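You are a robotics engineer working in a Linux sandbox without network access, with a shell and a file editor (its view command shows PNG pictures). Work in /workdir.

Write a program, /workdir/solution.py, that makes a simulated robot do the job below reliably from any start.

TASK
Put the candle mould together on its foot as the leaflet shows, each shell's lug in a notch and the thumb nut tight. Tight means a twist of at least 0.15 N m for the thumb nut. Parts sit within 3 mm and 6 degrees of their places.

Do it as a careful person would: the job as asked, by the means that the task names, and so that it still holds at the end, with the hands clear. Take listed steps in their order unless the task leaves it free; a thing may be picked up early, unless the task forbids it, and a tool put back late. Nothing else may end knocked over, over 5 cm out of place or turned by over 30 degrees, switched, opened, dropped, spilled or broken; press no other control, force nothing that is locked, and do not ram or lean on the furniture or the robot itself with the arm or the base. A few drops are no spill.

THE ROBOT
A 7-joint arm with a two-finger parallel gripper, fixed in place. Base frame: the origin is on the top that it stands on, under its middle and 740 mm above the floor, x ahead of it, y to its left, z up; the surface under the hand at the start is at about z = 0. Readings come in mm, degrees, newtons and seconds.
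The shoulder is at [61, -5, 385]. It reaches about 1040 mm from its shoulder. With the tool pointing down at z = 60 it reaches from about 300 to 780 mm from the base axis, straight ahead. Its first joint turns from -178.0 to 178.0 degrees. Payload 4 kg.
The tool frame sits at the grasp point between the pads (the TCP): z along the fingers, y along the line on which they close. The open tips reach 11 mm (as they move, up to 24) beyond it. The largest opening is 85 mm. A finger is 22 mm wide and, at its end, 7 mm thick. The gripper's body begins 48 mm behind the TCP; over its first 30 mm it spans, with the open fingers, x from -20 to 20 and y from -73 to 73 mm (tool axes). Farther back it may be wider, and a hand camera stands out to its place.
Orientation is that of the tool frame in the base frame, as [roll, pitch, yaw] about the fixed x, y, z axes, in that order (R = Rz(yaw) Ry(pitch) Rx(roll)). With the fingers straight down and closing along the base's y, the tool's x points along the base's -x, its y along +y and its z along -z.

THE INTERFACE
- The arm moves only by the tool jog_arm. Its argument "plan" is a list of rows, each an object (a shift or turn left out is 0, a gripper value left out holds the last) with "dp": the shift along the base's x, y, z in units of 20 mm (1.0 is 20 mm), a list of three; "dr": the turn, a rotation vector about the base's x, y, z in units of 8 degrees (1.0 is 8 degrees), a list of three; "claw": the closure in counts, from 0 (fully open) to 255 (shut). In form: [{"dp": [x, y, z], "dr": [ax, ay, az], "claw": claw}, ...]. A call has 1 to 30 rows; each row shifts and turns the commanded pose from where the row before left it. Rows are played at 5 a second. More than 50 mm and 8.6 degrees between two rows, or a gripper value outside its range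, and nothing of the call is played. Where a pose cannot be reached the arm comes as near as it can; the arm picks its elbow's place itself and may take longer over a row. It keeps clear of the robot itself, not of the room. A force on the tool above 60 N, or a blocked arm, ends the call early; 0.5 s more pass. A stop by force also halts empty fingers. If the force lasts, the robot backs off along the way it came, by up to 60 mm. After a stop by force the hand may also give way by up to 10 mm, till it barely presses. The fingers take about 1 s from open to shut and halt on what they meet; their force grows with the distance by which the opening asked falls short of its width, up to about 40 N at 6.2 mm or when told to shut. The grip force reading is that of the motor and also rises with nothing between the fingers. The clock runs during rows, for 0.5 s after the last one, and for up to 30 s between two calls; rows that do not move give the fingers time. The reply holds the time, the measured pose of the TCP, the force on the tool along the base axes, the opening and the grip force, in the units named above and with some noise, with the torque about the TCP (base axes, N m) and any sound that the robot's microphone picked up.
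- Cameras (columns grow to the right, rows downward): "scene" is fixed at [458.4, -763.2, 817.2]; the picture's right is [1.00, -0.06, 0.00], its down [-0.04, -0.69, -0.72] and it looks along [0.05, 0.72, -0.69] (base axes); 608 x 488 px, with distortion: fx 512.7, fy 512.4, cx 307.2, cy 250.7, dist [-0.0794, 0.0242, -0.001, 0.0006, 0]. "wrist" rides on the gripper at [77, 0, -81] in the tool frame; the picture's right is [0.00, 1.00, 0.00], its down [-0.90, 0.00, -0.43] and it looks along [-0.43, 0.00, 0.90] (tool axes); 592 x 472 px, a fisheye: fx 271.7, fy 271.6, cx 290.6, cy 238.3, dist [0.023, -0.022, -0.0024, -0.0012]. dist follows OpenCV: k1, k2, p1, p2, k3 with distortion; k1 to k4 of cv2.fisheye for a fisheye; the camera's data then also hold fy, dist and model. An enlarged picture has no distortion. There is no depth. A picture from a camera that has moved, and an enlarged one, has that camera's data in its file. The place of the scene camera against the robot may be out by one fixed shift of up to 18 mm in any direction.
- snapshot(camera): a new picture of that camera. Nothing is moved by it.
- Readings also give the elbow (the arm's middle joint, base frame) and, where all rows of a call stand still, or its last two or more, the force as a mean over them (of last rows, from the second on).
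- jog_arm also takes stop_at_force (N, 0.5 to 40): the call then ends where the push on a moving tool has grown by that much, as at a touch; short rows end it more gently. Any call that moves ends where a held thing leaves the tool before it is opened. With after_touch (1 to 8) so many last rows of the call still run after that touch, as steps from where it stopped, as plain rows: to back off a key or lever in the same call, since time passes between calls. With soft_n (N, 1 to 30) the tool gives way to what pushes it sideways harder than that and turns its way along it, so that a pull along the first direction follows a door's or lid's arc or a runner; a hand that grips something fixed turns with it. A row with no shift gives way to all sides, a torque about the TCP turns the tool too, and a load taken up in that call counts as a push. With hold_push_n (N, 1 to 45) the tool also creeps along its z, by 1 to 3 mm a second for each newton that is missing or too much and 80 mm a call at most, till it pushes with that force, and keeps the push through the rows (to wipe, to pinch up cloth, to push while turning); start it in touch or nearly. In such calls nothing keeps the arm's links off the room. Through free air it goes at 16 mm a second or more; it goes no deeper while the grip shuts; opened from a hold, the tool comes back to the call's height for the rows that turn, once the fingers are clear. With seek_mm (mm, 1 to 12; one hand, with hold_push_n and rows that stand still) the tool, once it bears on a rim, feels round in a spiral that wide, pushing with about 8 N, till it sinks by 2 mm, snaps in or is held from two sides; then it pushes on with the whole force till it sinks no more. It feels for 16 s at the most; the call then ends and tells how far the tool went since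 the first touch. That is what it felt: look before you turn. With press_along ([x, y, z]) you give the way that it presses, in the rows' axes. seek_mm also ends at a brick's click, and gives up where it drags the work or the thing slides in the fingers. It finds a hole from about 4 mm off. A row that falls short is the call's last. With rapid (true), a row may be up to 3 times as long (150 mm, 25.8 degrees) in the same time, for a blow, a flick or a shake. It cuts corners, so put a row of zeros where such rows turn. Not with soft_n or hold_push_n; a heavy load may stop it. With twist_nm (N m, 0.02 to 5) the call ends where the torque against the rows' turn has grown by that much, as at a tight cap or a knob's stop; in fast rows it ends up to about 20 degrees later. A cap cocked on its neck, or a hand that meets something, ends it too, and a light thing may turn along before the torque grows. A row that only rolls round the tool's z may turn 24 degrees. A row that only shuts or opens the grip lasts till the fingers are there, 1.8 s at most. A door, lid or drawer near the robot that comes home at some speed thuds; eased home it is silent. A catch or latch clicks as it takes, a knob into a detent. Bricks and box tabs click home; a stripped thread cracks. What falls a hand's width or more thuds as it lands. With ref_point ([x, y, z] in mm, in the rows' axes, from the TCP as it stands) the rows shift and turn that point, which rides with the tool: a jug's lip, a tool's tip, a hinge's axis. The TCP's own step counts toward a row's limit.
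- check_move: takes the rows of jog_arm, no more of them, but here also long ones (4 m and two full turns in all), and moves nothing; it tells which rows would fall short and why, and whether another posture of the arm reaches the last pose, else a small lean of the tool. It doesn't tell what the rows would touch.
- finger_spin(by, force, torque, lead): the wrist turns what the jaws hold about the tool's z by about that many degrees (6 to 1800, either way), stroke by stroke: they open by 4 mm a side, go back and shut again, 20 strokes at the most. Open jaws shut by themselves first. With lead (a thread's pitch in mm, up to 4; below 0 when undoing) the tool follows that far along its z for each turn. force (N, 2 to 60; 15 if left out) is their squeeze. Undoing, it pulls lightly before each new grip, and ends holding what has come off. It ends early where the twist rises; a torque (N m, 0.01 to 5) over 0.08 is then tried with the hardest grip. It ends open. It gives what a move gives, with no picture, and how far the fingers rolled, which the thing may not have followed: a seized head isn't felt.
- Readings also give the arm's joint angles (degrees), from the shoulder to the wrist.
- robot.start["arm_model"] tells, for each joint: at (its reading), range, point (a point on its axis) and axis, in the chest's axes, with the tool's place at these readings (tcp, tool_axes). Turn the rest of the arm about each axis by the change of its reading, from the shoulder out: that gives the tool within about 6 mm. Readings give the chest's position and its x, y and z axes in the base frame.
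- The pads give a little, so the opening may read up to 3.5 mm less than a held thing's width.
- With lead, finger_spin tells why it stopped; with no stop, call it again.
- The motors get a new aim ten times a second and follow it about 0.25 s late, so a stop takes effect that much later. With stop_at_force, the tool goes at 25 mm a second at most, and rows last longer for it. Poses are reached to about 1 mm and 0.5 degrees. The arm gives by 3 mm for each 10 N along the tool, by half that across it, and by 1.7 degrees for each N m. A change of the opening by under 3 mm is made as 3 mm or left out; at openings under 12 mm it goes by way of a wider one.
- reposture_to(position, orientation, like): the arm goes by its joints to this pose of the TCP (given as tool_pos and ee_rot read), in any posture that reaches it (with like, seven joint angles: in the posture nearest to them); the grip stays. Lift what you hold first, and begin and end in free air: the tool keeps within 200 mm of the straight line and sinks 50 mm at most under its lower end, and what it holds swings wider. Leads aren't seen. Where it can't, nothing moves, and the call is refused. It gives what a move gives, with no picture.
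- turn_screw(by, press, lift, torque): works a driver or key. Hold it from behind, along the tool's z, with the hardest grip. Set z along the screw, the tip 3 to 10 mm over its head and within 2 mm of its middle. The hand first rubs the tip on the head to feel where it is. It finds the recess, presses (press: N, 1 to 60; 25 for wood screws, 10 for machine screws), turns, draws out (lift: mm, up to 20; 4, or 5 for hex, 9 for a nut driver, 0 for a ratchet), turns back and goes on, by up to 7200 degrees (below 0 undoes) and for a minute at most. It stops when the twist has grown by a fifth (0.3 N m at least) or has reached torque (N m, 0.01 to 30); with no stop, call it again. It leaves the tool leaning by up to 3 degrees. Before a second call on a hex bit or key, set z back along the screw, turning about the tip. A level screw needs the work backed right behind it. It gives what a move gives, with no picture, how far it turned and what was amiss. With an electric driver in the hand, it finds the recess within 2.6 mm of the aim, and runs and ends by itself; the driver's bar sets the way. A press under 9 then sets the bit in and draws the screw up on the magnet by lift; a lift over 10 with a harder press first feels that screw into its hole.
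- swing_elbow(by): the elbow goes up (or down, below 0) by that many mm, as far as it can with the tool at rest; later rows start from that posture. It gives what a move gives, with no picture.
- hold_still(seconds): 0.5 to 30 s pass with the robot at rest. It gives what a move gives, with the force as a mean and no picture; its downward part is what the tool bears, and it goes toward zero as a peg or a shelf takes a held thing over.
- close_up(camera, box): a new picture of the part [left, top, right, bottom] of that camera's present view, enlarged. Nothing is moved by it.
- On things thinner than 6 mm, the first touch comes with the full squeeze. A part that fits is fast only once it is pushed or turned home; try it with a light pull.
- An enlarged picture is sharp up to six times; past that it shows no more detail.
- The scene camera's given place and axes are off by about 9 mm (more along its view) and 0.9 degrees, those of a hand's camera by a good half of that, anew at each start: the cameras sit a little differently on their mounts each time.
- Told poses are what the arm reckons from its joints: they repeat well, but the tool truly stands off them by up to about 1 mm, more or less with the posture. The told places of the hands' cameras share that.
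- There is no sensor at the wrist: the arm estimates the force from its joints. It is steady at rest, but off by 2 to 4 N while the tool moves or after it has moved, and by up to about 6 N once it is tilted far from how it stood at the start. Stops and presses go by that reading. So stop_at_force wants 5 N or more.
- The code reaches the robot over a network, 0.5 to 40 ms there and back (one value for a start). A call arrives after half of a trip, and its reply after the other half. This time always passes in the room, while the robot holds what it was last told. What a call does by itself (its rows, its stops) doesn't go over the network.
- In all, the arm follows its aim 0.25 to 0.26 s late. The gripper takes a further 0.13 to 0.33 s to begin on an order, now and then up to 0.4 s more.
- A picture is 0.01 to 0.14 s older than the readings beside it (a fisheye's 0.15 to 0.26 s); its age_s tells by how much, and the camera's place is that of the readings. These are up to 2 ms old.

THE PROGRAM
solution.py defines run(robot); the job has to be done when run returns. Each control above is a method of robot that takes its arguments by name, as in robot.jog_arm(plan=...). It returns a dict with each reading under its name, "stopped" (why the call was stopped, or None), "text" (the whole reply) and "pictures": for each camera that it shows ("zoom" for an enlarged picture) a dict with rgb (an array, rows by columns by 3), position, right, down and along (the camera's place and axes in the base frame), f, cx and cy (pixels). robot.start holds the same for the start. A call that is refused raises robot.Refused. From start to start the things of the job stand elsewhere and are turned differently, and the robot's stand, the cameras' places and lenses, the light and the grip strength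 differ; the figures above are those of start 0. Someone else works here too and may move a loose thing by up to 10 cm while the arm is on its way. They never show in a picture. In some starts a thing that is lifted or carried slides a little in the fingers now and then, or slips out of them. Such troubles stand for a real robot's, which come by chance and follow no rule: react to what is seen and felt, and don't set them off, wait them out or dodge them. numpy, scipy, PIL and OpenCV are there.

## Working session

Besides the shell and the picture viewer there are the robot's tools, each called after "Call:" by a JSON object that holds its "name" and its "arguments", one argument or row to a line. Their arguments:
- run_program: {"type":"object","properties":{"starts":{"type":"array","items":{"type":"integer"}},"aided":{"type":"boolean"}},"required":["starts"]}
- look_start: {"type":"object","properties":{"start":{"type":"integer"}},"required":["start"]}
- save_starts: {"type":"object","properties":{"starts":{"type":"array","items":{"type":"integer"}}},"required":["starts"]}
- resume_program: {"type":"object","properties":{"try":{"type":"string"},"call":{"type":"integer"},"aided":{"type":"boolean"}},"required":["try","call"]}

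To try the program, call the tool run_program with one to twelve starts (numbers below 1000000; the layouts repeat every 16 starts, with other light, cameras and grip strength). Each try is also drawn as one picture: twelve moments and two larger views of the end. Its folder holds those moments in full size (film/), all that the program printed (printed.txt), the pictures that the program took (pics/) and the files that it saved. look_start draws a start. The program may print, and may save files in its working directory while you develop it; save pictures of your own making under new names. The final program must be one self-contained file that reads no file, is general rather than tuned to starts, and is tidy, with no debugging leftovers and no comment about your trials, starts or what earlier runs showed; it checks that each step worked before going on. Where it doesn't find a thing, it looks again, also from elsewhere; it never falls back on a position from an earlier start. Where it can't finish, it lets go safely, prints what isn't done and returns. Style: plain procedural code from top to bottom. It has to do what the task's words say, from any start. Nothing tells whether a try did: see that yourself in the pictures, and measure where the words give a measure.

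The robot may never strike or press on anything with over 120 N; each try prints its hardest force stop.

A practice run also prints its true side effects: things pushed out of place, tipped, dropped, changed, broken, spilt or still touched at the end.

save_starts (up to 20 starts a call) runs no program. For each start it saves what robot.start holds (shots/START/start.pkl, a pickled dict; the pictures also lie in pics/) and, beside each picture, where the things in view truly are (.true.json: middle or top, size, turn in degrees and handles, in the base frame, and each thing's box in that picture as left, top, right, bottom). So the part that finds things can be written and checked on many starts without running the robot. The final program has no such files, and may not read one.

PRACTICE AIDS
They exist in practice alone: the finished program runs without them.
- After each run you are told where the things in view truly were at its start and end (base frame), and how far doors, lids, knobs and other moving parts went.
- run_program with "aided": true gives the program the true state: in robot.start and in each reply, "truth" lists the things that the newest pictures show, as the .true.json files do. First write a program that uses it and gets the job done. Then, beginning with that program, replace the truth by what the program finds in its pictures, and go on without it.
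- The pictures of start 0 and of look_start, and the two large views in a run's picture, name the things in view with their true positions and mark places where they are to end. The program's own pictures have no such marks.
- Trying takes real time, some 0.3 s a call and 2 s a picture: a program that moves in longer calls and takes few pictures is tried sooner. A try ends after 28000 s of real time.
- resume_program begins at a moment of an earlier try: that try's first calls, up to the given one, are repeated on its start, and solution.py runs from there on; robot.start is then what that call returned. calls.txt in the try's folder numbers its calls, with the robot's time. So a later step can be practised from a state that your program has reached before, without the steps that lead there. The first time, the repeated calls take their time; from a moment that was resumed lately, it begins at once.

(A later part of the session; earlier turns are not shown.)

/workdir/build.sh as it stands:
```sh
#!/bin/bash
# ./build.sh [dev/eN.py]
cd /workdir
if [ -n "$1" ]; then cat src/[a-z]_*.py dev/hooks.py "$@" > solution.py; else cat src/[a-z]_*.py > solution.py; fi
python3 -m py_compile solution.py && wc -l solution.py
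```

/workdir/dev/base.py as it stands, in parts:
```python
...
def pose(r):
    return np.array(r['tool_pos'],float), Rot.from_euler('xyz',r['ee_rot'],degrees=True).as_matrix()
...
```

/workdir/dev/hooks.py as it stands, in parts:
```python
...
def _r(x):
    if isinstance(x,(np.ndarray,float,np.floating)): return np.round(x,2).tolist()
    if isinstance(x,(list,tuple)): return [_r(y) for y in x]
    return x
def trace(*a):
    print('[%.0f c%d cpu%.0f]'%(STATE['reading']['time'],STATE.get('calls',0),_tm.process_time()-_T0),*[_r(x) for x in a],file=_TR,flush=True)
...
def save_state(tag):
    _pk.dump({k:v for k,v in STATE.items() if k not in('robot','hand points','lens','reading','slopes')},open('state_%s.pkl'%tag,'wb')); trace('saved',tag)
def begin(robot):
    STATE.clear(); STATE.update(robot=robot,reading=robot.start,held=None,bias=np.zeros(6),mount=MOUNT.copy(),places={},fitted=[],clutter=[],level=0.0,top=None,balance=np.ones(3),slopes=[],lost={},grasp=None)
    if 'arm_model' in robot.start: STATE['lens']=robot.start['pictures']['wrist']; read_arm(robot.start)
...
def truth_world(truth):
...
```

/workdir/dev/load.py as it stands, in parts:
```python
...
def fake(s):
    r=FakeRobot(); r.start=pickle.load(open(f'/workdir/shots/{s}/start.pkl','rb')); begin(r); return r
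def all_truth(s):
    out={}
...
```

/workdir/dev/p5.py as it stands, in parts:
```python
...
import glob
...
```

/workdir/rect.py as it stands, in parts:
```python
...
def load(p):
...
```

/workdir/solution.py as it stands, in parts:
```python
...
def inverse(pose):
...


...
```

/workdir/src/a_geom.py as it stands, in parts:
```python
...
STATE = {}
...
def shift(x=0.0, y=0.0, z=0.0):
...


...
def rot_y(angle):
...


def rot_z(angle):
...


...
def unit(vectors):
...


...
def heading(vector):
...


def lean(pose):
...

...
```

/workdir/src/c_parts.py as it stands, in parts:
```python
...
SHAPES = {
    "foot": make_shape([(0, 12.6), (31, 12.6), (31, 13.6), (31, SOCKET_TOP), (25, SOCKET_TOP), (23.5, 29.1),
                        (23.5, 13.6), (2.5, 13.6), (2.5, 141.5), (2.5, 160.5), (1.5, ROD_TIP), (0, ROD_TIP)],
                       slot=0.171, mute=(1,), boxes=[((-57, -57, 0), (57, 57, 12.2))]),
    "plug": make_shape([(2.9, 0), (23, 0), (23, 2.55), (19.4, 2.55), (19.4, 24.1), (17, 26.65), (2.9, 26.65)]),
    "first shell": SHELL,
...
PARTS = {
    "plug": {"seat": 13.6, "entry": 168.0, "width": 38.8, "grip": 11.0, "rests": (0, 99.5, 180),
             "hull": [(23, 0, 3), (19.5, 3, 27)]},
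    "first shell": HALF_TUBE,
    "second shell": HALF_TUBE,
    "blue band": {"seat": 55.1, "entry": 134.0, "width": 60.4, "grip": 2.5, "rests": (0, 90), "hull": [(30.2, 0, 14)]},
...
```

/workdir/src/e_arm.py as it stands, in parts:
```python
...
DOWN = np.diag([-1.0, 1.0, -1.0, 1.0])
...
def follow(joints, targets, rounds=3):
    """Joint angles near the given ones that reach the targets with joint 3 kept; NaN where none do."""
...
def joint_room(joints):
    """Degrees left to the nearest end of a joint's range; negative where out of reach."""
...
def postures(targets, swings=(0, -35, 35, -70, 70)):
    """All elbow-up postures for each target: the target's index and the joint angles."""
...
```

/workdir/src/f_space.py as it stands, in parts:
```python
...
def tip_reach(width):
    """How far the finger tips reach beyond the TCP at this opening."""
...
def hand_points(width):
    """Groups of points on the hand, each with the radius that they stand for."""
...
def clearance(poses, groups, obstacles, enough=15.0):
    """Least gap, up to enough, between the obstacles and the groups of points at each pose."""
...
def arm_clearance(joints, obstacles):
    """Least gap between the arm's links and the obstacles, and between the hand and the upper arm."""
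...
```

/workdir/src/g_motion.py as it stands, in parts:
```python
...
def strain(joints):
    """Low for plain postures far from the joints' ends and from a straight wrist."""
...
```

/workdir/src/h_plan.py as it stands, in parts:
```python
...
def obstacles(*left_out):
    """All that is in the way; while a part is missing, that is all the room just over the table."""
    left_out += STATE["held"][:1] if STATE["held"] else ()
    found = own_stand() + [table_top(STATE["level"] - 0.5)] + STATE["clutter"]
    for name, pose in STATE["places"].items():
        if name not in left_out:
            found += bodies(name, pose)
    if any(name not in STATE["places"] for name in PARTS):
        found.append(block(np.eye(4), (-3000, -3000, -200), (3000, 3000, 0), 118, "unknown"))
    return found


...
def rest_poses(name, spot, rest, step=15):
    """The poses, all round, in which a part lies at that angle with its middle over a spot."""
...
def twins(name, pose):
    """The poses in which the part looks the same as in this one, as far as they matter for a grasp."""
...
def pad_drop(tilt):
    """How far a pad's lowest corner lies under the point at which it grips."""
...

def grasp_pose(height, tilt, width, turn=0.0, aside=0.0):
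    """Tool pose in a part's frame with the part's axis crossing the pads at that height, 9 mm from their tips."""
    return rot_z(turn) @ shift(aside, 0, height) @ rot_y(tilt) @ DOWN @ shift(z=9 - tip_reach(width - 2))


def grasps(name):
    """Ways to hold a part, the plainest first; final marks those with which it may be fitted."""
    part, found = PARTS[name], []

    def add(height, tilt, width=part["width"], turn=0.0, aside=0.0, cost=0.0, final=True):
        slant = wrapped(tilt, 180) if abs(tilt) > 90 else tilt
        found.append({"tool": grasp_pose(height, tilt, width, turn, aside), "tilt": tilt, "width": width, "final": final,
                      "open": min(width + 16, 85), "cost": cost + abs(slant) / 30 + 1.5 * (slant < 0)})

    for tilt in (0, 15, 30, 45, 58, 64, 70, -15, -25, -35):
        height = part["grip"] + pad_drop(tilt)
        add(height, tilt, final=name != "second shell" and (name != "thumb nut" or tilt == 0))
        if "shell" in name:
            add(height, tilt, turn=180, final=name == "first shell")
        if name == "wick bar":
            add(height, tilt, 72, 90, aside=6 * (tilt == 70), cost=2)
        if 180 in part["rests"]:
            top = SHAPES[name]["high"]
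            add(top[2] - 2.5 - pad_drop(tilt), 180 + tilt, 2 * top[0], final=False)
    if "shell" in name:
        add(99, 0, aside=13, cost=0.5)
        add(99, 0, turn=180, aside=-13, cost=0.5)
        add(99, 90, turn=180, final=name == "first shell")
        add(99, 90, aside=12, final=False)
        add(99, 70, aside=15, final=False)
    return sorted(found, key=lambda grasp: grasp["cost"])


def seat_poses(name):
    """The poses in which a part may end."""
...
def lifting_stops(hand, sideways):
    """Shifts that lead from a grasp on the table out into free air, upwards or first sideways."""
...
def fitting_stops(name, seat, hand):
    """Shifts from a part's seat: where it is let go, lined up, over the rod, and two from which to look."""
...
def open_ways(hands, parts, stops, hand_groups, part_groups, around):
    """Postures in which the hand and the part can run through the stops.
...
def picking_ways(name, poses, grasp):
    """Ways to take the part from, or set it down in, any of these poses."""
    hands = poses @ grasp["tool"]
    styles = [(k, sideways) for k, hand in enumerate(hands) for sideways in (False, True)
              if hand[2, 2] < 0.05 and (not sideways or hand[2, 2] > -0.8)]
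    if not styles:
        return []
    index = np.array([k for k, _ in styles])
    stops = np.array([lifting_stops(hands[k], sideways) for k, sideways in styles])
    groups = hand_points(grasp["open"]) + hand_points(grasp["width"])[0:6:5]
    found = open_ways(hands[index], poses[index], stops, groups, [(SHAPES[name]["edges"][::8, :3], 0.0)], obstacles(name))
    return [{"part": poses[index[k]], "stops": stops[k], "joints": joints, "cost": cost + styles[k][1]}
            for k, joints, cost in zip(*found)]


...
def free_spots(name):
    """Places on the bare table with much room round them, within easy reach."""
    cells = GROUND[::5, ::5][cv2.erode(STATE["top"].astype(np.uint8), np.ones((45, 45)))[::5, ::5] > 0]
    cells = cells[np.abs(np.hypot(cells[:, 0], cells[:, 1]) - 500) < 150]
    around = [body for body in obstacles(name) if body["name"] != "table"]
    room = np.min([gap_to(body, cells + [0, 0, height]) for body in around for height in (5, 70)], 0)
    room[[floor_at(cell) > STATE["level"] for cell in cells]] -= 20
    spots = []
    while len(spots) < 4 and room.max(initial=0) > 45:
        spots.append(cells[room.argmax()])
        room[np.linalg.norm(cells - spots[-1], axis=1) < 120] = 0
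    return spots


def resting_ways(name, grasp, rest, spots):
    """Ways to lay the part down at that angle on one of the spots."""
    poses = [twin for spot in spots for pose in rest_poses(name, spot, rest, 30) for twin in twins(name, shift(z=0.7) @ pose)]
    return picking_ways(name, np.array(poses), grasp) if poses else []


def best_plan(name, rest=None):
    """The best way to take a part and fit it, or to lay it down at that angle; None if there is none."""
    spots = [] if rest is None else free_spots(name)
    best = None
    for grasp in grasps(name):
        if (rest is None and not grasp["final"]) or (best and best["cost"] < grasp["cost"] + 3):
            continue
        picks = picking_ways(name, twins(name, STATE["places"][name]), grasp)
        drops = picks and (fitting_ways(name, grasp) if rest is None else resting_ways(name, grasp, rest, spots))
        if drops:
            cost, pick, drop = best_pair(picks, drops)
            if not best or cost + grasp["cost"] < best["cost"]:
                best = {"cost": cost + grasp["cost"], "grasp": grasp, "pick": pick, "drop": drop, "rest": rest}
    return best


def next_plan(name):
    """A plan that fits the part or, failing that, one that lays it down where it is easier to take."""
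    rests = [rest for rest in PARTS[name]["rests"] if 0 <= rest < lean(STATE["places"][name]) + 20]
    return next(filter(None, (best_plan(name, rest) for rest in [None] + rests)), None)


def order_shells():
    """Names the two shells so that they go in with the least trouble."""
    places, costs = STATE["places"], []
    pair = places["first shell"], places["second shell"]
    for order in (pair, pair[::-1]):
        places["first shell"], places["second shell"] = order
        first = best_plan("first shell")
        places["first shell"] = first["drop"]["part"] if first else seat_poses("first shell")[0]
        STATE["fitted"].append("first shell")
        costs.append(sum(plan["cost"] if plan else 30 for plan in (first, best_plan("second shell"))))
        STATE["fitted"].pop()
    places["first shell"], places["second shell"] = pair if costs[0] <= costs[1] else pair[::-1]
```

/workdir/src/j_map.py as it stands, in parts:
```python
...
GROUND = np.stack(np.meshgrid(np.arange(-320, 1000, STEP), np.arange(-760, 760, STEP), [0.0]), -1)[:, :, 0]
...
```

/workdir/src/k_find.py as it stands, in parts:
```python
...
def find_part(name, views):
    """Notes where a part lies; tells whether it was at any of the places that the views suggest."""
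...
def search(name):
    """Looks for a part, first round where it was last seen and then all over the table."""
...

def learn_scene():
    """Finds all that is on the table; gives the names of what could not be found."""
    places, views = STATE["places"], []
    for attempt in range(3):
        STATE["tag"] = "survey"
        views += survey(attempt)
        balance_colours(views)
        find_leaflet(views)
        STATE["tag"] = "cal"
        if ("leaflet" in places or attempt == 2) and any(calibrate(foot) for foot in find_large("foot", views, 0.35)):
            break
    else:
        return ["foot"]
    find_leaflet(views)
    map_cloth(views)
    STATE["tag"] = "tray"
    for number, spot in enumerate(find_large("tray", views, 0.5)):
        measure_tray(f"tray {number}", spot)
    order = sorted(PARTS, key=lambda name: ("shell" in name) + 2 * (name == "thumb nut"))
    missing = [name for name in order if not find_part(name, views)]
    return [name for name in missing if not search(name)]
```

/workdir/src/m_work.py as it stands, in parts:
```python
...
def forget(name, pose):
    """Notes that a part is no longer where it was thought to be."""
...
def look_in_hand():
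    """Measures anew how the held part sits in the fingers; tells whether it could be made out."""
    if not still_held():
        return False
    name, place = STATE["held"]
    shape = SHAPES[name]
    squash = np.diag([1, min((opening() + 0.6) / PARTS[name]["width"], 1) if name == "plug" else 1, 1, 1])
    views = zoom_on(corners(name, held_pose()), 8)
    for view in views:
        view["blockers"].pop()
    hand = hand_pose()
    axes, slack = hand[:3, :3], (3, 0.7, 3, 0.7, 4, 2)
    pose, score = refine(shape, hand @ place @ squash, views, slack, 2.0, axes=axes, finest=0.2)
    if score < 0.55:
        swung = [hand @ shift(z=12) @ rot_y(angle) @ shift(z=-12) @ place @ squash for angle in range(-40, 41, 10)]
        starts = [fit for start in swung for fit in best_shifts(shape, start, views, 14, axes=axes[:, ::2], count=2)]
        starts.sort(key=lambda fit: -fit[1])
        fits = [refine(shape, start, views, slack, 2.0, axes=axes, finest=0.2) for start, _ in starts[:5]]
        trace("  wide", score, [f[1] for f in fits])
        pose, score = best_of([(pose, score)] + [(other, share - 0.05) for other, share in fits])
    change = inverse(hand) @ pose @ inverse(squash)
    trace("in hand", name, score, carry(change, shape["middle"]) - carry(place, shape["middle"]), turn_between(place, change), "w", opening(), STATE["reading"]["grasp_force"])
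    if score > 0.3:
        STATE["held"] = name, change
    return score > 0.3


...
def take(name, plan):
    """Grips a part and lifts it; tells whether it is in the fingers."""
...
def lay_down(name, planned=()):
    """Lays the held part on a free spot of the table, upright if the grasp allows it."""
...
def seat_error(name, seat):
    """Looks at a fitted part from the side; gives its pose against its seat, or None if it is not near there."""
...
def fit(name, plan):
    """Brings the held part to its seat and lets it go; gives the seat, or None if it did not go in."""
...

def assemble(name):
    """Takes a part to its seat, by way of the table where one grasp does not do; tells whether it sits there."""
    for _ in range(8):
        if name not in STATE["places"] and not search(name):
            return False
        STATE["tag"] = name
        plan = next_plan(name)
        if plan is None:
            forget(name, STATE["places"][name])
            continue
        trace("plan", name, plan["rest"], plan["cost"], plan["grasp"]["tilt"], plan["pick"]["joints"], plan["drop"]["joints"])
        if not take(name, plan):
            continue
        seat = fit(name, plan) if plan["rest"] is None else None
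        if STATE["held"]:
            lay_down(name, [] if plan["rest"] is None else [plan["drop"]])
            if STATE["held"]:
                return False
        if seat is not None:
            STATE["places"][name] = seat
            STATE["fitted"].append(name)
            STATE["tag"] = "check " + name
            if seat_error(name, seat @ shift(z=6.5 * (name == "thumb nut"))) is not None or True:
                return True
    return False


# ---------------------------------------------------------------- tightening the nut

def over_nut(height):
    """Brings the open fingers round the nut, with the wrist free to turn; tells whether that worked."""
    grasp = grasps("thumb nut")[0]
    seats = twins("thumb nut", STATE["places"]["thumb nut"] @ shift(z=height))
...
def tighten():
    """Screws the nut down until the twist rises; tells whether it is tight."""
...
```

```bash
cd /workdir && cat >> dev/p5.py <<'EOF'
for g in grasps(name):
  if g['width']==72 and g['tilt'] in (45,-35):
    for h in twins(name,STATE['places'][name])@g['tool']:
        if h[1,2]<0: continue
        st=lifting_stops(h,True); i,j=postures(h[None])
        for s_ in st:
            j=follow(j,np.array([shift(*s_)@h]*len(j)),5); print(g['tilt'],_r(s_),_r(joint_room(j)),_r(arm_clearance(j,obstacles(name))))
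        groups=hand_points(g['open'])+hand_points(g['width'])[0:6:5]
        print(open_ways(h[None],(h@inverse(g['tool']))[None],st[None],groups,[(SHAPES[name]["edges"][::8, :3], 0.0)],obstacles(name)))
        print(clearance(h[None],groups,[b for b in obstacles(name) if b['name']=='table'],1.0))
EOF
python3 dev/p5.py 11 "wick bar" | tail -14
```

```text
-35 [0.0, 0.0, 0.0] [15.66, 16.61, 16.52, 14.68, 14.79, 17.18, 17.06, 14.05, 14.18] [59.08, 64.83, 64.79, 63.71, 63.75, 76.13, 76.16, 77.22, 77.21]
-35 [0.0, 0.0, 10.0] [15.12, 16.07, 15.97, 14.13, 14.24, 16.63, 16.52, 13.51, 13.64] [58.18, 63.34, 63.3, 62.29, 62.33, 76.95, 76.97, 77.52, 77.52]
-35 [64.04, -63.24, 22.0] [30.93, 31.88, 28.97, 29.97, 26.58, 28.74, 28.8, 29.33, 29.46] [41.97, 41.88, 42.01, 42.06, 41.83, 41.83, 42.06, 42.1, 41.8]
-35 [78.27, -77.29, 107.93] [33.25, 34.19, 19.02, 32.3, 14.52, 29.95, 30.01, 31.66, 31.77] [54.83, 55.69, 55.68, 55.41, 55.42, 68.17, 68.1, 65.58, 65.64]
(array([0, 0, 0, 0, 0, 0, 0, 0, 0]), array([[ -51.99,   45.85,    0.  ,  110.75,    4.93,   57.99,    3.11],
       [ -75.07,   52.56,  -35.  ,  109.81,   28.93,   65.24,  -23.98],
       [ -74.99,   52.52,  -35.  ,  109.86, -151.14,  -65.22,  155.98],
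       [ -28.54,   50.32,   35.  ,  111.7 ,  -19.45,   61.24,   31.03],
       [ -28.46,   50.37,   35.  ,  111.64,  160.48,  -61.3 , -149.01],
       [ -91.32,   73.47,  -70.  ,  109.24,   51.14,   87.05,  -50.92],
       [ -91.28,   73.39,  -70.  ,  109.32, -128.94,  -86.99,  129.02],
       [ -10.69,   68.86,   70.  ,  112.34,  -42.98,   78.91,   60.31],
       [ -10.67,   68.94,   70.  ,  112.23,  136.95,  -79.01, -119.74]]), array([2.86, 3.71, 3.74, 4.35, 4.32, 4.69, 4.72, 5.73, 5.68]))
[1.]
```

```bash
cd /workdir && python3 - <<'EOF'
import re
p='src/h_plan.py'; s=open(p).read()
s=s.replace('''def grasp_pose(height, tilt, width, turn=0.0, aside=0.0):
    """Tool pose in a part's frame with the part's axis crossing the pads at that height, 9 mm from their tips."""
    return rot_z(turn) @ shift(aside, 0, height) @ rot_y(tilt) @ DOWN @ shift(z=9 - tip_reach(width - 2))
''','''def grasp_pose(height, tilt, width, turn=0.0, aside=(0, 0)):
    """Tool pose in a part's frame that grips at that height and that far beside its axis, 9 mm from the pads' tips."""
    return shift(*aside, height) @ rot_z(turn) @ rot_y(tilt) @ DOWN @ shift(z=9 - tip_reach(width - 2))
''')
s=s.replace("turn=0.0, aside=0.0, cost=0.0, final=True):","turn=0.0, aside=(0, 0), cost=0.0, final=True):")
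s=s.replace("aside=6 * (tilt == 70), cost=2)","aside=(0, 6 * (tilt == 70)), cost=2)")
old=s[s.index('    if "shell" in name:\n        add(99, 0, aside=13'):s.index('    return sorted(found, key=lambda grasp')]
new='''    if "shell" in name:
        add(99, 90, turn=180, final=name == "first shell")
        for turn, way in ((0, 1), (180, -1)):
            add(99, 0, turn=turn, aside=(13, 0), cost=0.5)
            for tilt in (70, 90, 110, 125):
                add(97, way * tilt, turn=turn, aside=(13, 0), final=False)
                add(97, -way * tilt, turn=turn, aside=(2, 0), final=False)
            for tilt, side in ((25, 1), (25, -1), (-25, 1), (-25, -1)):
                add(101, tilt, 39.2, turn + 45 * side, (8.1, -8.1 * 0.414 * side), cost=2, final=False)
'''
s=s.replace(old,new)
s=s.replace("(not sideways or hand[2, 2] > -0.8)","(not sideways or hand[2, 2] > -0.92)")
open(p,'w').write(s)
EOF
python3 - <<'EOF'
import numpy as np
R=22.95
for phi in (45,-45):
    c=np.array([-np.sin(np.radians(phi)),np.cos(np.radians(phi))])
    a=np.radians(np.linspace(-90,90,721)); P=np.c_[R*np.cos(a),R*np.sin(a)]
    d=P@c; print(phi,np.ptp(d),(P[d.argmax()]+P[d.argmin()])/2)
EOF
```

```text
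45 39.17810062823126 [8.11405031 3.36094969]
-45 39.17810062823126 [ 8.11405031 -3.36094969]
```

```bash
cd /workdir && python3 - <<'EOF'
p='src/h_plan.py'; s=open(p).read()
s=s.replace('''                add(97, way * tilt, turn=turn, aside=(13, 0), final=False)''','''                add(97, way * tilt, turn=turn, aside=(2.5 + pad_drop(tilt - 90), 0), final=False)''')
s=s.replace("(8.1, -8.1 * 0.414 * side)","(8.1, 3.4 * side)")
s=s.replace('''    cells = cells[np.abs(np.hypot(cells[:, 0], cells[:, 1]) - 500) < 150]
''','''    cells = cells[(np.abs(np.hypot(cells[:, 0], cells[:, 1]) - 500) < 130) & (cells[:, 0] > 0)]
''')
old=s[s.index('def resting_ways'):s.index('def best_plan')]
new='''def resting_ways(name, grasp, rest, spots):
    """Ways to lay the part down at that angle on one of the spots; on its side, its top is to face the robot."""
    poses = [twin for spot in spots for pose in rest_poses(name, spot, rest, 30) for twin in twins(name, shift(z=0.7) @ pose)
             if rest % 180 == 0 or pose[:3, 2] @ unit(spot) < -0.3]
    return picking_ways(name, np.array(poses), grasp) if poses else []


'''
s=s.replace(old,new)
s=s.replace('''def order_shells():''','''def plan_for_room(name):
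    """The nearest loose part, which may be in this one's way, and a plan that lays it down elsewhere."""
    places = STATE["places"]
    apart = {other: np.linalg.norm(places[other][:3, 3] - places[name][:3, 3])
             for other in PARTS if other != name and other not in STATE["fitted"]}
    for other in sorted(apart, key=apart.get):
        plan = apart[other] < 220 and next_plan(other, False)
        if plan:
            return other, plan
    return name, None


def order_shells():''')
s=s.replace('''def next_plan(name):
    """A plan that fits the part or, failing that, one that lays it down where it is easier to take."""
    rests = [rest for rest in PARTS[name]["rests"] if 0 <= rest < lean(STATE["places"][name]) + 20]
    return next(filter(None, (best_plan(name, rest) for rest in [None] + rests)), None)
''','''def next_plan(name, due=True):
    """A plan that fits a part which is due or, failing that, one that lays it down where it is easier to take."""
    rests = [rest for rest in PARTS[name]["rests"] if 0 <= rest < lean(STATE["places"][name]) + 20]
    return next(filter(None, (best_plan(name, rest) for rest in [None] * due + rests)), None)
''')
open(p,'w').write(s)
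EOF
cat > dev/p2.py <<'EOF'
exec(open('/workdir/dev/load.py').read())
import glob
for s in map(int,sys.argv[1:]):
    fake(s%16); d=sorted(glob.glob('/workdir/runs/*_start%d/state_found.pkl'%s))
    if d: STATE.update(pickle.load(open(d[-1],'rb')))
    else: truth_world(all_truth(s)); STATE['top']=np.ones(GROUND.shape[:2],bool)
    print('start',s, [n for n in PARTS if n not in STATE['places']]); t0=time.time()
    for n in PARTS:
        if n=='first shell': order_shells()
        for k in range(5):
            t=time.time(); m=n; p=next_plan(n)
            if not p: m,p=plan_for_room(n)
            if p: print('  %-12s rest %s cost %.1f tilt %.0f w %.0f pick %.1f drop %.1f'%(m,p['rest'],p['cost'],p['grasp']['tilt'],p['grasp']['width'],p['pick']['cost'],p['drop']['cost']),'%.1fs'%(time.time()-t)) if p['cost']>7.5 or p['rest'] is not None else 0
            else: print('  %-12s NONE %.1fs'%(n,time.time()-t),STATE['places'][n][:3,3])
            STATE['places'][m]=p['drop']['part'] if p else seat_poses(n)[0]
            if not p or p['rest'] is None: break
        STATE['fitted'].append(n)
    print('  total %.0fs'%(time.time()-t0))
EOF
(python3 dev/p2.py 8 9 11 15 12 13 14 > /tmp/a.txt 2>&1 & python3 dev/p2.py 16 17 19 20 2 5 6 7 > /tmp/b.txt 2>&1; wait); cat /tmp/a.txt /tmp/b.txt
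```

```text
start 8 []
  second shell rest 0 cost 5.0 tilt 25 w 39 pick 0.0 drop 0.0 1.4s
  thumb nut    rest 0 cost 3.0 tilt 15 w 27 pick 0.0 drop 0.0 0.6s
  total 17s
start 9 []
  thumb nut    rest 0 cost 4.5 tilt 30 w 27 pick 0.7 drop 0.0 1.4s
  total 15s
start 11 []
  second shell rest 95.4 cost 5.9 tilt -125 w 46 pick 1.2 drop 0.0 3.2s
  second shell rest 0 cost 6.7 tilt 64 w 46 pick 0.0 drop 0.0 3.7s
  second shell rest 0 cost 1.7 tilt 0 w 46 pick 0.0 drop 0.0 1.1s
  second shell rest 0 cost 1.7 tilt 0 w 46 pick 0.0 drop 0.0 1.2s
  second shell rest 0 cost 1.7 tilt 0 w 46 pick 0.0 drop 0.0 1.1s
  wick bar     rest None cost 12.6 tilt -35 w 72 pick 3.9 drop 0.8 0.9s
  thumb nut    rest None cost 8.0 tilt 0 w 27 pick 0.3 drop 6.0 0.3s
  total 29s
start 15 []
  first shell  rest 0 cost 4.9 tilt -25 w 46 pick 0.0 drop 0.0 5.0s
  plug         rest None cost 8.2 tilt 45 w 39 pick 2.2 drop 3.1 1.3s
  total 16s
start 12 []
  second shell rest None cost 7.9 tilt 0 w 46 pick 0.0 drop 4.1 0.3s
  blue band    rest None cost 11.2 tilt 45 w 60 pick 3.4 drop 1.9 1.2s
  wick bar     rest None cost 10.7 tilt -35 w 72 pick 2.2 drop 0.8 1.6s
  total 11s
start 13 []
  second shell rest None cost 9.2 tilt 0 w 46 pick 0.0 drop 6.2 0.2s
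  blue band    rest None cost 7.6 tilt 45 w 60 pick 0.0 drop 1.9 1.7s
  wick bar     rest None cost 8.8 tilt -35 w 18 pick 0.0 drop 2.0 1.9s
  total 15s
start 14 []
  second shell rest None cost 10.6 tilt 0 w 46 pick 0.0 drop 6.4 0.2s
  blue band    rest None cost 8.5 tilt 45 w 60 pick 0.9 drop 1.9 1.2s
  wick bar     rest None cost 8.7 tilt -15 w 18 pick 1.7 drop 2.0 1.2s
  total 11s
start 16 []
  second shell rest None cost 8.1 tilt 0 w 46 pick 0.5 drop 4.7 0.2s
  total 8s
start 17 []
  second shell rest None cost 10.0 tilt 0 w 46 pick 1.2 drop 5.1 0.2s
  blue band    rest None cost 8.0 tilt 45 w 60 pick 1.4 drop 3.1 1.6s
  wick bar     rest None cost 8.0 tilt -15 w 18 pick 0.0 drop 2.0 1.5s
  total 14s
start 19 []
  second shell rest None cost 7.9 tilt 0 w 46 pick 1.5 drop 2.8 0.2s
  blue band    rest None cost 7.6 tilt 45 w 60 pick 0.0 drop 1.9 1.5s
  wick bar     rest None cost 9.0 tilt 64 w 18 pick 0.0 drop 3.2 2.6s
  total 13s
start 20 []
  blue band    rest None cost 8.7 tilt 45 w 60 pick 1.6 drop 3.1 1.4s
  total 9s
start 2 []
  plug         rest None cost 7.8 tilt 45 w 39 pick 0.0 drop 2.3 1.2s
  second shell rest None cost 9.4 tilt 0 w 46 pick 0.0 drop 6.9 0.2s
  blue band    rest None cost 8.0 tilt 45 w 60 pick 0.0 drop 2.0 1.3s
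  wick bar     rest None cost 8.5 tilt 15 w 18 pick 1.2 drop 2.7 1.8s
  thumb nut    rest None cost 10.5 tilt 0 w 27 pick 2.3 drop 4.6 0.2s
  total 10s
start 5 []
  second shell rest None cost 14.1 tilt 0 w 46 pick 0.0 drop 8.9 0.4s
  blue band    rest None cost 7.7 tilt 45 w 60 pick 1.3 drop 3.1 3.1s
  yellow band  rest None cost 9.2 tilt 58 w 56 pick 1.9 drop 1.7 2.8s
  wick bar     rest None cost 8.5 tilt -35 w 18 pick 0.0 drop 2.0 3.5s
  thumb nut    rest None cost 15.7 tilt 0 w 27 pick 5.8 drop 7.2 0.3s
  total 23s
start 6 []
  second shell rest None cost 10.4 tilt 0 w 46 pick 0.0 drop 6.5 0.3s
  blue band    rest None cost 7.9 tilt 58 w 60 pick 0.0 drop 1.9 1.8s
  wick bar     rest None cost 8.3 tilt 45 w 18 pick 0.8 drop 2.4 1.6s
  total 16s
start 7 []
  plug         rest None cost 9.0 tilt 45 w 39 pick 1.7 drop 2.2 1.1s
  first shell  rest None cost 7.7 tilt -35 w 46 pick 1.9 drop 0.0 2.1s
  second shell rest None cost 8.9 tilt 0 w 46 pick 0.0 drop 5.4 0.2s
  blue band    rest None cost 7.8 tilt 45 w 60 pick 0.0 drop 1.9 1.3s
  yellow band  rest None cost 12.0 tilt 58 w 56 pick 4.2 drop 1.7 0.9s
  wick bar     rest None cost 8.9 tilt 45 w 72 pick 1.2 drop 2.0 0.8s
  thumb nut    rest None cost 10.1 tilt 0 w 27 pick 4.7 drop 3.9 0.1s
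  total 12s
```

```bash
cd /workdir && cat > dev/p6.py <<'EOF'
exec(open('/workdir/dev/load.py').read())
import glob
name='second shell'
for s in map(int,sys.argv[1:]):
  fake(s%16); d=sorted(glob.glob('/workdir/runs/*_start%d/state_found.pkl'%s))
  if d: STATE.update(pickle.load(open(d[-1],'rb')))
  else: truth_world(all_truth(s)); STATE['top']=np.ones(GROUND.shape[:2],bool)
  print(s,_r(STATE['places']['foot'][:3,3]),heading(STATE['places']['foot'][:3,0]))
  STATE['places']['plug']=seat_poses('plug')[0]; STATE['fitted']+=['plug','first shell']
  for side in (0,1):
    STATE['places']['first shell']=seat_poses('first shell')[side]
    for g in grasps(name):
        if not g['final']: continue
        seat=seat_poses(name)[0]; h=seat@g['tool']; st=fitting_stops(name,seat,h); i,j=postures(h[None])
        groups=hand_points(g['open'])+hand_points(g['width'])[0:6:5]
        print(' side',side,'tilt',g['tilt'],'cam',_r(h[:2,0]),'n',len(j),'gap',[_r(clearance((shift(*x)@h)[None],groups,obstacles(name),10.)[0]) for x in st])
        if not len(j): continue
        k=strain(j).argmin(); j=j[k:k+1]
        for x in st:
            j=follow(j,(shift(*x)@h)[None],5); print('     ',np.round(x),np.round(j[0]),'room %.0f arm %.0f'%(joint_room(j)[0],arm_clearance(j,obstacles(name))[0]))
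EOF
python3 dev/p6.py 11 14
```

```text
11 [313.47, -43.85, -0.03] 149.42729288066587
 side 0 tilt 0 cam [-0.86, 0.51] n 9 gap [1.7, 10.0, 10.0, 10.0, 10.0]
      [0. 0. 0.] [-37.  36. -35. 138.  63.  22.  96.] room 6 arm 57
      [ 3. -2. 30.] [-38.  30. -35. 136.  43.  25. 116.] room 8 arm 60
      [  3.  -2. 154.] [-43.   8. -35. 126.   6.  48. 154.] room 18 arm 76
      [ -4. -50. 158.] [-53.   8. -35. 125.   6.  49. 164.] room 11 arm 76
      [ 42.  28. 158.] [-35.  12. -35. 120.   9.  50. 144.] room 24 arm 74
 side 0 tilt 0 cam [0.86, -0.51] n 9 gap [1.7, 10.0, 10.0, 10.0, 10.0]
      [0. 0. 0.] [-37.  36. -35. 138.  63.  22. -84.] room 6 arm 57
      [ 3. -2. 30.] [-38.  30. -35. 136.  43.  25. -64.] room 8 arm 60
      [  3.  -2. 154.] [-43.   8. -35. 126.   6.  48. -26.] room 18 arm 76
      [-18.  63. 158.] [-31.   3. -35. 129.   2.  48. -36.] room 15 arm 78
      [-64. -14. 158.] [-56.  -3. -35. 134.  -2.  48.  -9.] room 10 arm 51
 side 1 tilt 0 cam [0.86, -0.51] n 5 gap [1.7, 10.0, 10.0, 10.0, 10.0]
      [0. 0. 0.] [-35.  35. -35. 143.  71.  21. -95.] room 1 arm 57
      [-3.  2. 30.] [-36.  28. -35. 142.  47.  21. -72.] room 2 arm 61
      [ -3.   2. 154.] [-43.   3. -35. 130.   2.  47. -24.] room 14 arm 78
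      [  4.  50. 158.] [-31.   3. -35. 129.   2.  48. -36.] room 15 arm 78
      [-42. -28. 158.] [-56.  -3. -35. 134.  -2.  48.  -9.] room 10 arm 51
 side 1 tilt 0 cam [-0.86, 0.51] n 5 gap [1.7, 10.0, 10.0, 10.0, 10.0]
      [0. 0. 0.] [-35.  35. -35. 143.  71.  21.  85.] room 1 arm 57
      [-3.  2. 30.] [-36.  28. -35. 142.  47.  21. 108.] room 2 arm 61
      [ -3.   2. 154.] [-43.   3. -35. 130.   2.  47. 156.] room 14 arm 67
      [ 18. -63. 158.] [-53.   8. -35. 125.   6.  49. 164.] room 11 arm 76
      [ 64.  14. 158.] [-35.  12. -35. 120.   9.  50. 144.] room 24 arm 74
14 [333.92, -39.27, 0.27] 127.45800167889222
 side 0 tilt 0 cam [-0.61, 0.79] n 9 gap [1.7, 10.0, 10.0, 10.0, 10.0]
      [0. 0. 0.] [-36.  37. -35. 135.  59.  24.  78.] room 9 arm 56
      [ 2. -3. 30.] [-37.  31. -35. 134.  42.  26.  95.] room 10 arm 59
      [  2.  -3. 154.] [-42.  10. -35. 124.   8.  48. 129.] room 20 arm 75
      [-22. -45. 158.] [-52.   8. -35. 125.   6.  49. 141.] room 19 arm 77
      [ 49.  10. 158.] [-36.  16. -35. 116.  11.  51. 122.] room 28 arm 71
 side 0 tilt 0 cam [0.61, -0.79] n 9 gap [1.7, 10.0, 10.0, 10.0, 10.0]
      [0. 0. 0.] [ -36.   37.  -35.  135.   58.   24. -102.] room 9 arm 56
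      [ 2. -3. 30.] [-37.  31. -35. 134.  42.  26. -85.] room 10 arm 59
      [  2.  -3. 154.] [-42.  10. -35. 124.   8.  48. -51.] room 20 arm 75
      [  6.  65. 158.] [-28.  10. -35. 123.   7.  49. -64.] room 21 arm 76
      [-65.  11. 158.] [-47.  -1. -35. 133.  -1.  48. -40.] room 11 arm 64
 side 1 tilt 0 cam [0.61, -0.79] n 9 gap [1.7, 10.0, 10.0, 10.0, 10.0]
      [0. 0. 0.] [ -32.   36.  -35.  139.   63.   22. -111.] room 5 arm 57
      [-2.  3. 30.] [-33.  29. -35. 138.  44.  24. -93.] room 6 arm 60
      [ -2.   3. 154.] [-38.   7. -35. 127.   5.  48. -53.] room 17 arm 77
      [ 22.  45. 158.] [-28.  10. -35. 123.   7.  49. -64.] room 21 arm 76
      [-49. -10. 158.] [-47.  -1. -35. 133.  -1.  48. -40.] room 11 arm 64
 side 1 tilt 0 cam [-0.61, 0.79] n 9 gap [1.7, 10.0, 10.0, 10.0, 10.0]
      [0. 0. 0.] [-32.  36. -35. 139.  63.  22.  69.] room 5 arm 57
      [-2.  3. 30.] [-33.  29. -35. 138.  44.  24.  87.] room 6 arm 60
      [ -2.   3. 154.] [-38.   7. -35. 127.   5.  48. 128.] room 17 arm 77
      [ -7. -65. 158.] [-52.   8. -35. 125.   6.  49. 141.] room 19 arm 77
      [ 65. -11. 158.] [-36.  16. -35. 116.  11.  51. 122.] room 28 arm 71
```

```bash
cd /workdir && python3 - <<'EOF'
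p='src/h_plan.py'; s=open(p).read()
s=s.replace('''            add(99, 0, turn=turn, aside=(13, 0), cost=0.5)
''','''            add(99, 0, turn=turn, aside=(13, 0), cost=0.5)
            for tilt in (12, -12):
                add(99, tilt, turn=turn, aside=(14.8, 0), cost=2.5)
''')
open(p,'w').write(s)
EOF
python3 dev/p2.py 11 14 5; grep -n "yaw\|foot" runs/010_start1/printed.txt | tail -8; ls runs/010_start1; tail -12 runs/010_start1/printed.txt | cut -c1-900; cat dev/e5.py
```

```text
start 11 []
  second shell rest 95.4 cost 5.9 tilt -125 w 46 pick 1.2 drop 0.0 2.6s
  second shell rest 0 cost 6.7 tilt 64 w 46 pick 0.0 drop 0.0 2.0s
  second shell rest None cost 12.9 tilt 12 w 46 pick 0.0 drop 5.4 0.6s
  wick bar     rest None cost 12.6 tilt -35 w 72 pick 3.9 drop 0.8 0.7s
  thumb nut    rest None cost 8.0 tilt 0 w 27 pick 0.3 drop 6.0 0.2s
  total 21s
start 14 []
  second shell rest None cost 10.6 tilt 0 w 46 pick 0.0 drop 6.4 0.6s
  blue band    rest None cost 8.5 tilt 45 w 60 pick 0.9 drop 1.9 2.0s
  wick bar     rest None cost 8.7 tilt -15 w 18 pick 1.7 drop 2.0 1.5s
  total 15s
start 5 []
  second shell rest None cost 10.1 tilt 12 w 46 pick 0.0 drop 5.0 0.5s
  blue band    rest None cost 7.7 tilt 45 w 60 pick 1.3 drop 3.1 1.4s
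  yellow band  rest None cost 9.2 tilt 58 w 56 pick 1.9 drop 1.7 1.3s
  wick bar     rest None cost 8.5 tilt -35 w 18 pick 0.0 drop 2.0 1.5s
  thumb nut    rest None cost 15.7 tilt 0 w 27 pick 5.8 drop 7.2 0.1s
  total 12s
62:[301 c185 cpu20] CHECK blue band 0.0 [-0.0, 0.0, 55.1] lean 0.0 yaw 120.0
69:[330 c209 cpu22] foot 0.61 [350.22, -70.71, 0.95] 123.56 tip [350.49, -70.93, 162.95]
75:[350 c224 cpu22] CHECK yellow band 0.99 [0.09, 0.16, 87.92] lean 0.03 yaw 135.0
82:[384 c249 cpu24] foot 0.62 [350.04, -70.72, 0.71] 123.58 tip [350.36, -70.84, 162.71]
87:[402 c263 cpu25] CHECK collar 0.86 [-0.62, 0.22, 115.73] lean 0.91 yaw 134.99
96:[437 c288 cpu28] foot 0.63 [349.65, -70.44, 0.99] 123.65 tip [349.45, -70.42, 162.99]
102:[454 c302 cpu28] CHECK wick bar 0.87 [-0.15, 0.77, 137.13] lean 0.57 yaw 0.26
109:[480 c322 cpu30] foot 0.61 [349.78, -70.51, 0.67] 123.62 tip [349.63, -70.57, 162.67]
calls.txt
film
film.png
log.pkl
pics
printed.txt
solution.py
state_blue_band.pkl
state_cal.pkl
state_collar.pkl
state_first_shell.pkl
state_nut.pkl
state_plug.pkl
state_second_shell.pkl
state_wick_bar.pkl
state_yellow_band.pkl
wrist_force: [4.6, 0.6, 1.6]
mean force: [4.52, 0.57, 1.64]
wrist_torque: [-0.28, 0.63, -0.09]
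gripper_width: 40.3
grasp_force: 0.1
joint angles: [16.1, 26.6, 39.8, 133.5, -35.8, 29.8, -76.8]
elbow: [246.0, 46.9, 758.8]
chest position: [-0.1, 0.1, 384.8]
chest axes: [[1.0, 0.0, 0.0], [0.0, 1.0, 0.0], [0.0, 0.0, 1.0]]
fingers rolled: 471.0
strokes: 5
stopped: the twist at the wrist rose to the torque asked for

def survey_pictures():
    here=hand_pose()
    move_to(shift(z=max(390-here[2,3],0))@here,200)
    around=own_stand()+[table_top(300)]
    bearings=[75,38,1,-36,-73,-110]
    views=[]
    for b in bearings:
        hands=np.array([rot_z(b)@shift(470,0,390)@rot_z(s)@DOWN@shift(x=-77) for s in (90,-90)])
        q=postures(hands)[1]; q=q[arm_clearance(q,around)>0]
        k=np.argmin(strain(q)+distance(q,joints_now()))
        ok=travel(q[k],around); trace('survey',b,ok,joints_now())
        STATE['tag']='survey'; views.append(snapshot())
        STATE['tag']='half'
        for r0,r1,w in ((130,500,190),(470,900,270)):
            zoom_on(carry(rot_z(b),[[r0,0,0],[r1,0,0],[(r0+r1)/2,w,0],[(r0+r1)/2,-w,0]]),15)
def run(robot):
    begin(robot); truth_world(robot.start['truth']); trace(list(STATE['places']))
    _pk.dump(robot.start['truth'],open('truth.pkl','wb'))
    survey_pictures()
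    STATE['tag']='fingers'; zoom_on(carry(hand_pose(),[[11,52,11],[11,-52,11],[-11,52,-30],[-11,-52,-30]]),5)
    set_opening(30); zoom_on(carry(hand_pose(),[[11,24,24],[11,-24,24],[-11,24,-20],[-11,-24,-20]]),5); set_opening(85)
    if 'leaflet' in STATE['places'] and 'foot' in STATE['places']:
        STATE['tag']='cal'; calibrate(); save_state('cal')
```

```bash
cd /workdir && python3 - <<'EOF'
p='src/m_work.py'; s=open(p).read()
old=s[s.index('def assemble(name):'):s.index('# ---------------------------------------------------------------- tightening the nut')]
new='''def assemble(name):
    """Takes a part to its seat, by way of the table where one grasp does not do; tells whether it sits there."""
    for _ in range(10):
        if not find_missing(name):
            return False
        if name == "first shell" and "second shell" in STATE["places"]:
            order_shells()
        STATE["tag"] = name
        moved, plan = name, next_plan(name)
        if plan is None:
            moved, plan = plan_for_room(name)
        if plan is None:
            forget(name, STATE["places"][name])
            continue
        trace("plan", moved, plan["rest"], plan["cost"], plan["grasp"]["tilt"], plan["grasp"]["width"], plan["pick"]["joints"], plan["drop"]["joints"])
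        if not take(moved, plan):
            continue
        seat = fit(name, plan) if plan["rest"] is None else None
        if STATE["held"]:
            lay_down(moved, [] if plan["rest"] is None else [plan["drop"]])
            if STATE["held"]:
                return False
        if seat is not None:
            STATE["places"][name] = seat
            STATE["fitted"].append(name)
            STATE["tag"] = "check " + name
            if seat_error(name, seat @ shift(z=6.5 * (name == "thumb nut"))) is not None or True:
                return True
    return False


'''
s=s.replace(old,new)
open(p,'w').write(s)

p='src/k_find.py'; s=open(p).read()
s=s.replace('''def learn_scene():
    """Finds all that is on the table; gives the names of what could not be found."""
''','''def find_missing(needed):
    """Looks for the parts that have been lost from sight; tells whether the needed one is known then."""
    for name in PARTS:
        if name not in STATE["places"] and (name == needed or name not in STATE["absent"]) and not search(name):
            STATE["absent"].add(name)
    return needed in STATE["places"]


def learn_scene():
    """Finds what is on the table; tells whether the foot is among it."""
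''')
s=s.replace('''        return ["foot"]
''','''        return False
''')
s=s.replace('''    order = sorted(PARTS, key=lambda name: ("shell" in name) + 2 * (name == "thumb nut"))
    missing = [name for name in order if not find_part(name, views)]
    return [name for name in missing if not search(name)]
''','''    for name in sorted(PARTS, key=lambda name: ("shell" in name) + 2 * (name == "thumb nut")):
        find_part(name, views)
    return True
''')
open(p,'w').write(s)
p='src/h_plan.py'; s=open(p).read()
s=s.replace('''    if any(name not in STATE["places"] for name in PARTS):''','''    if set(PARTS) - set(STATE["places"]) - STATE["absent"]:''')
s=s.replace('''             for other in PARTS if other != name and other not in STATE["fitted"]}''','''             for other in PARTS if other != name and other in places and other not in STATE["fitted"]}''')
open(p,'w').write(s)
p='dev/hooks.py'; s=open(p).read()
s=s.replace("lost={},grasp=None","lost={},absent=set(),grasp=None")
open(p,'w').write(s)
EOF
cat > dev/e7.py <<'EOF'

def run(robot):
    begin(robot)
    if not learn_scene(): print('no foot'); return
    save_state('found')
    for name in PARTS:
        if not assemble(name): print('FAILED',name); save_state('failed'); return
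        save_state(name.replace(' ','_'))
    if STATE['robot'].start['tool_pos'][0]>-1000 and DO_SPIN:
        print('tight',tighten())
    print('done',STATE['reading']['time'])
DO_SPIN=False
EOF
./build.sh dev/e7.py
```

```text
1911 solution.py
```

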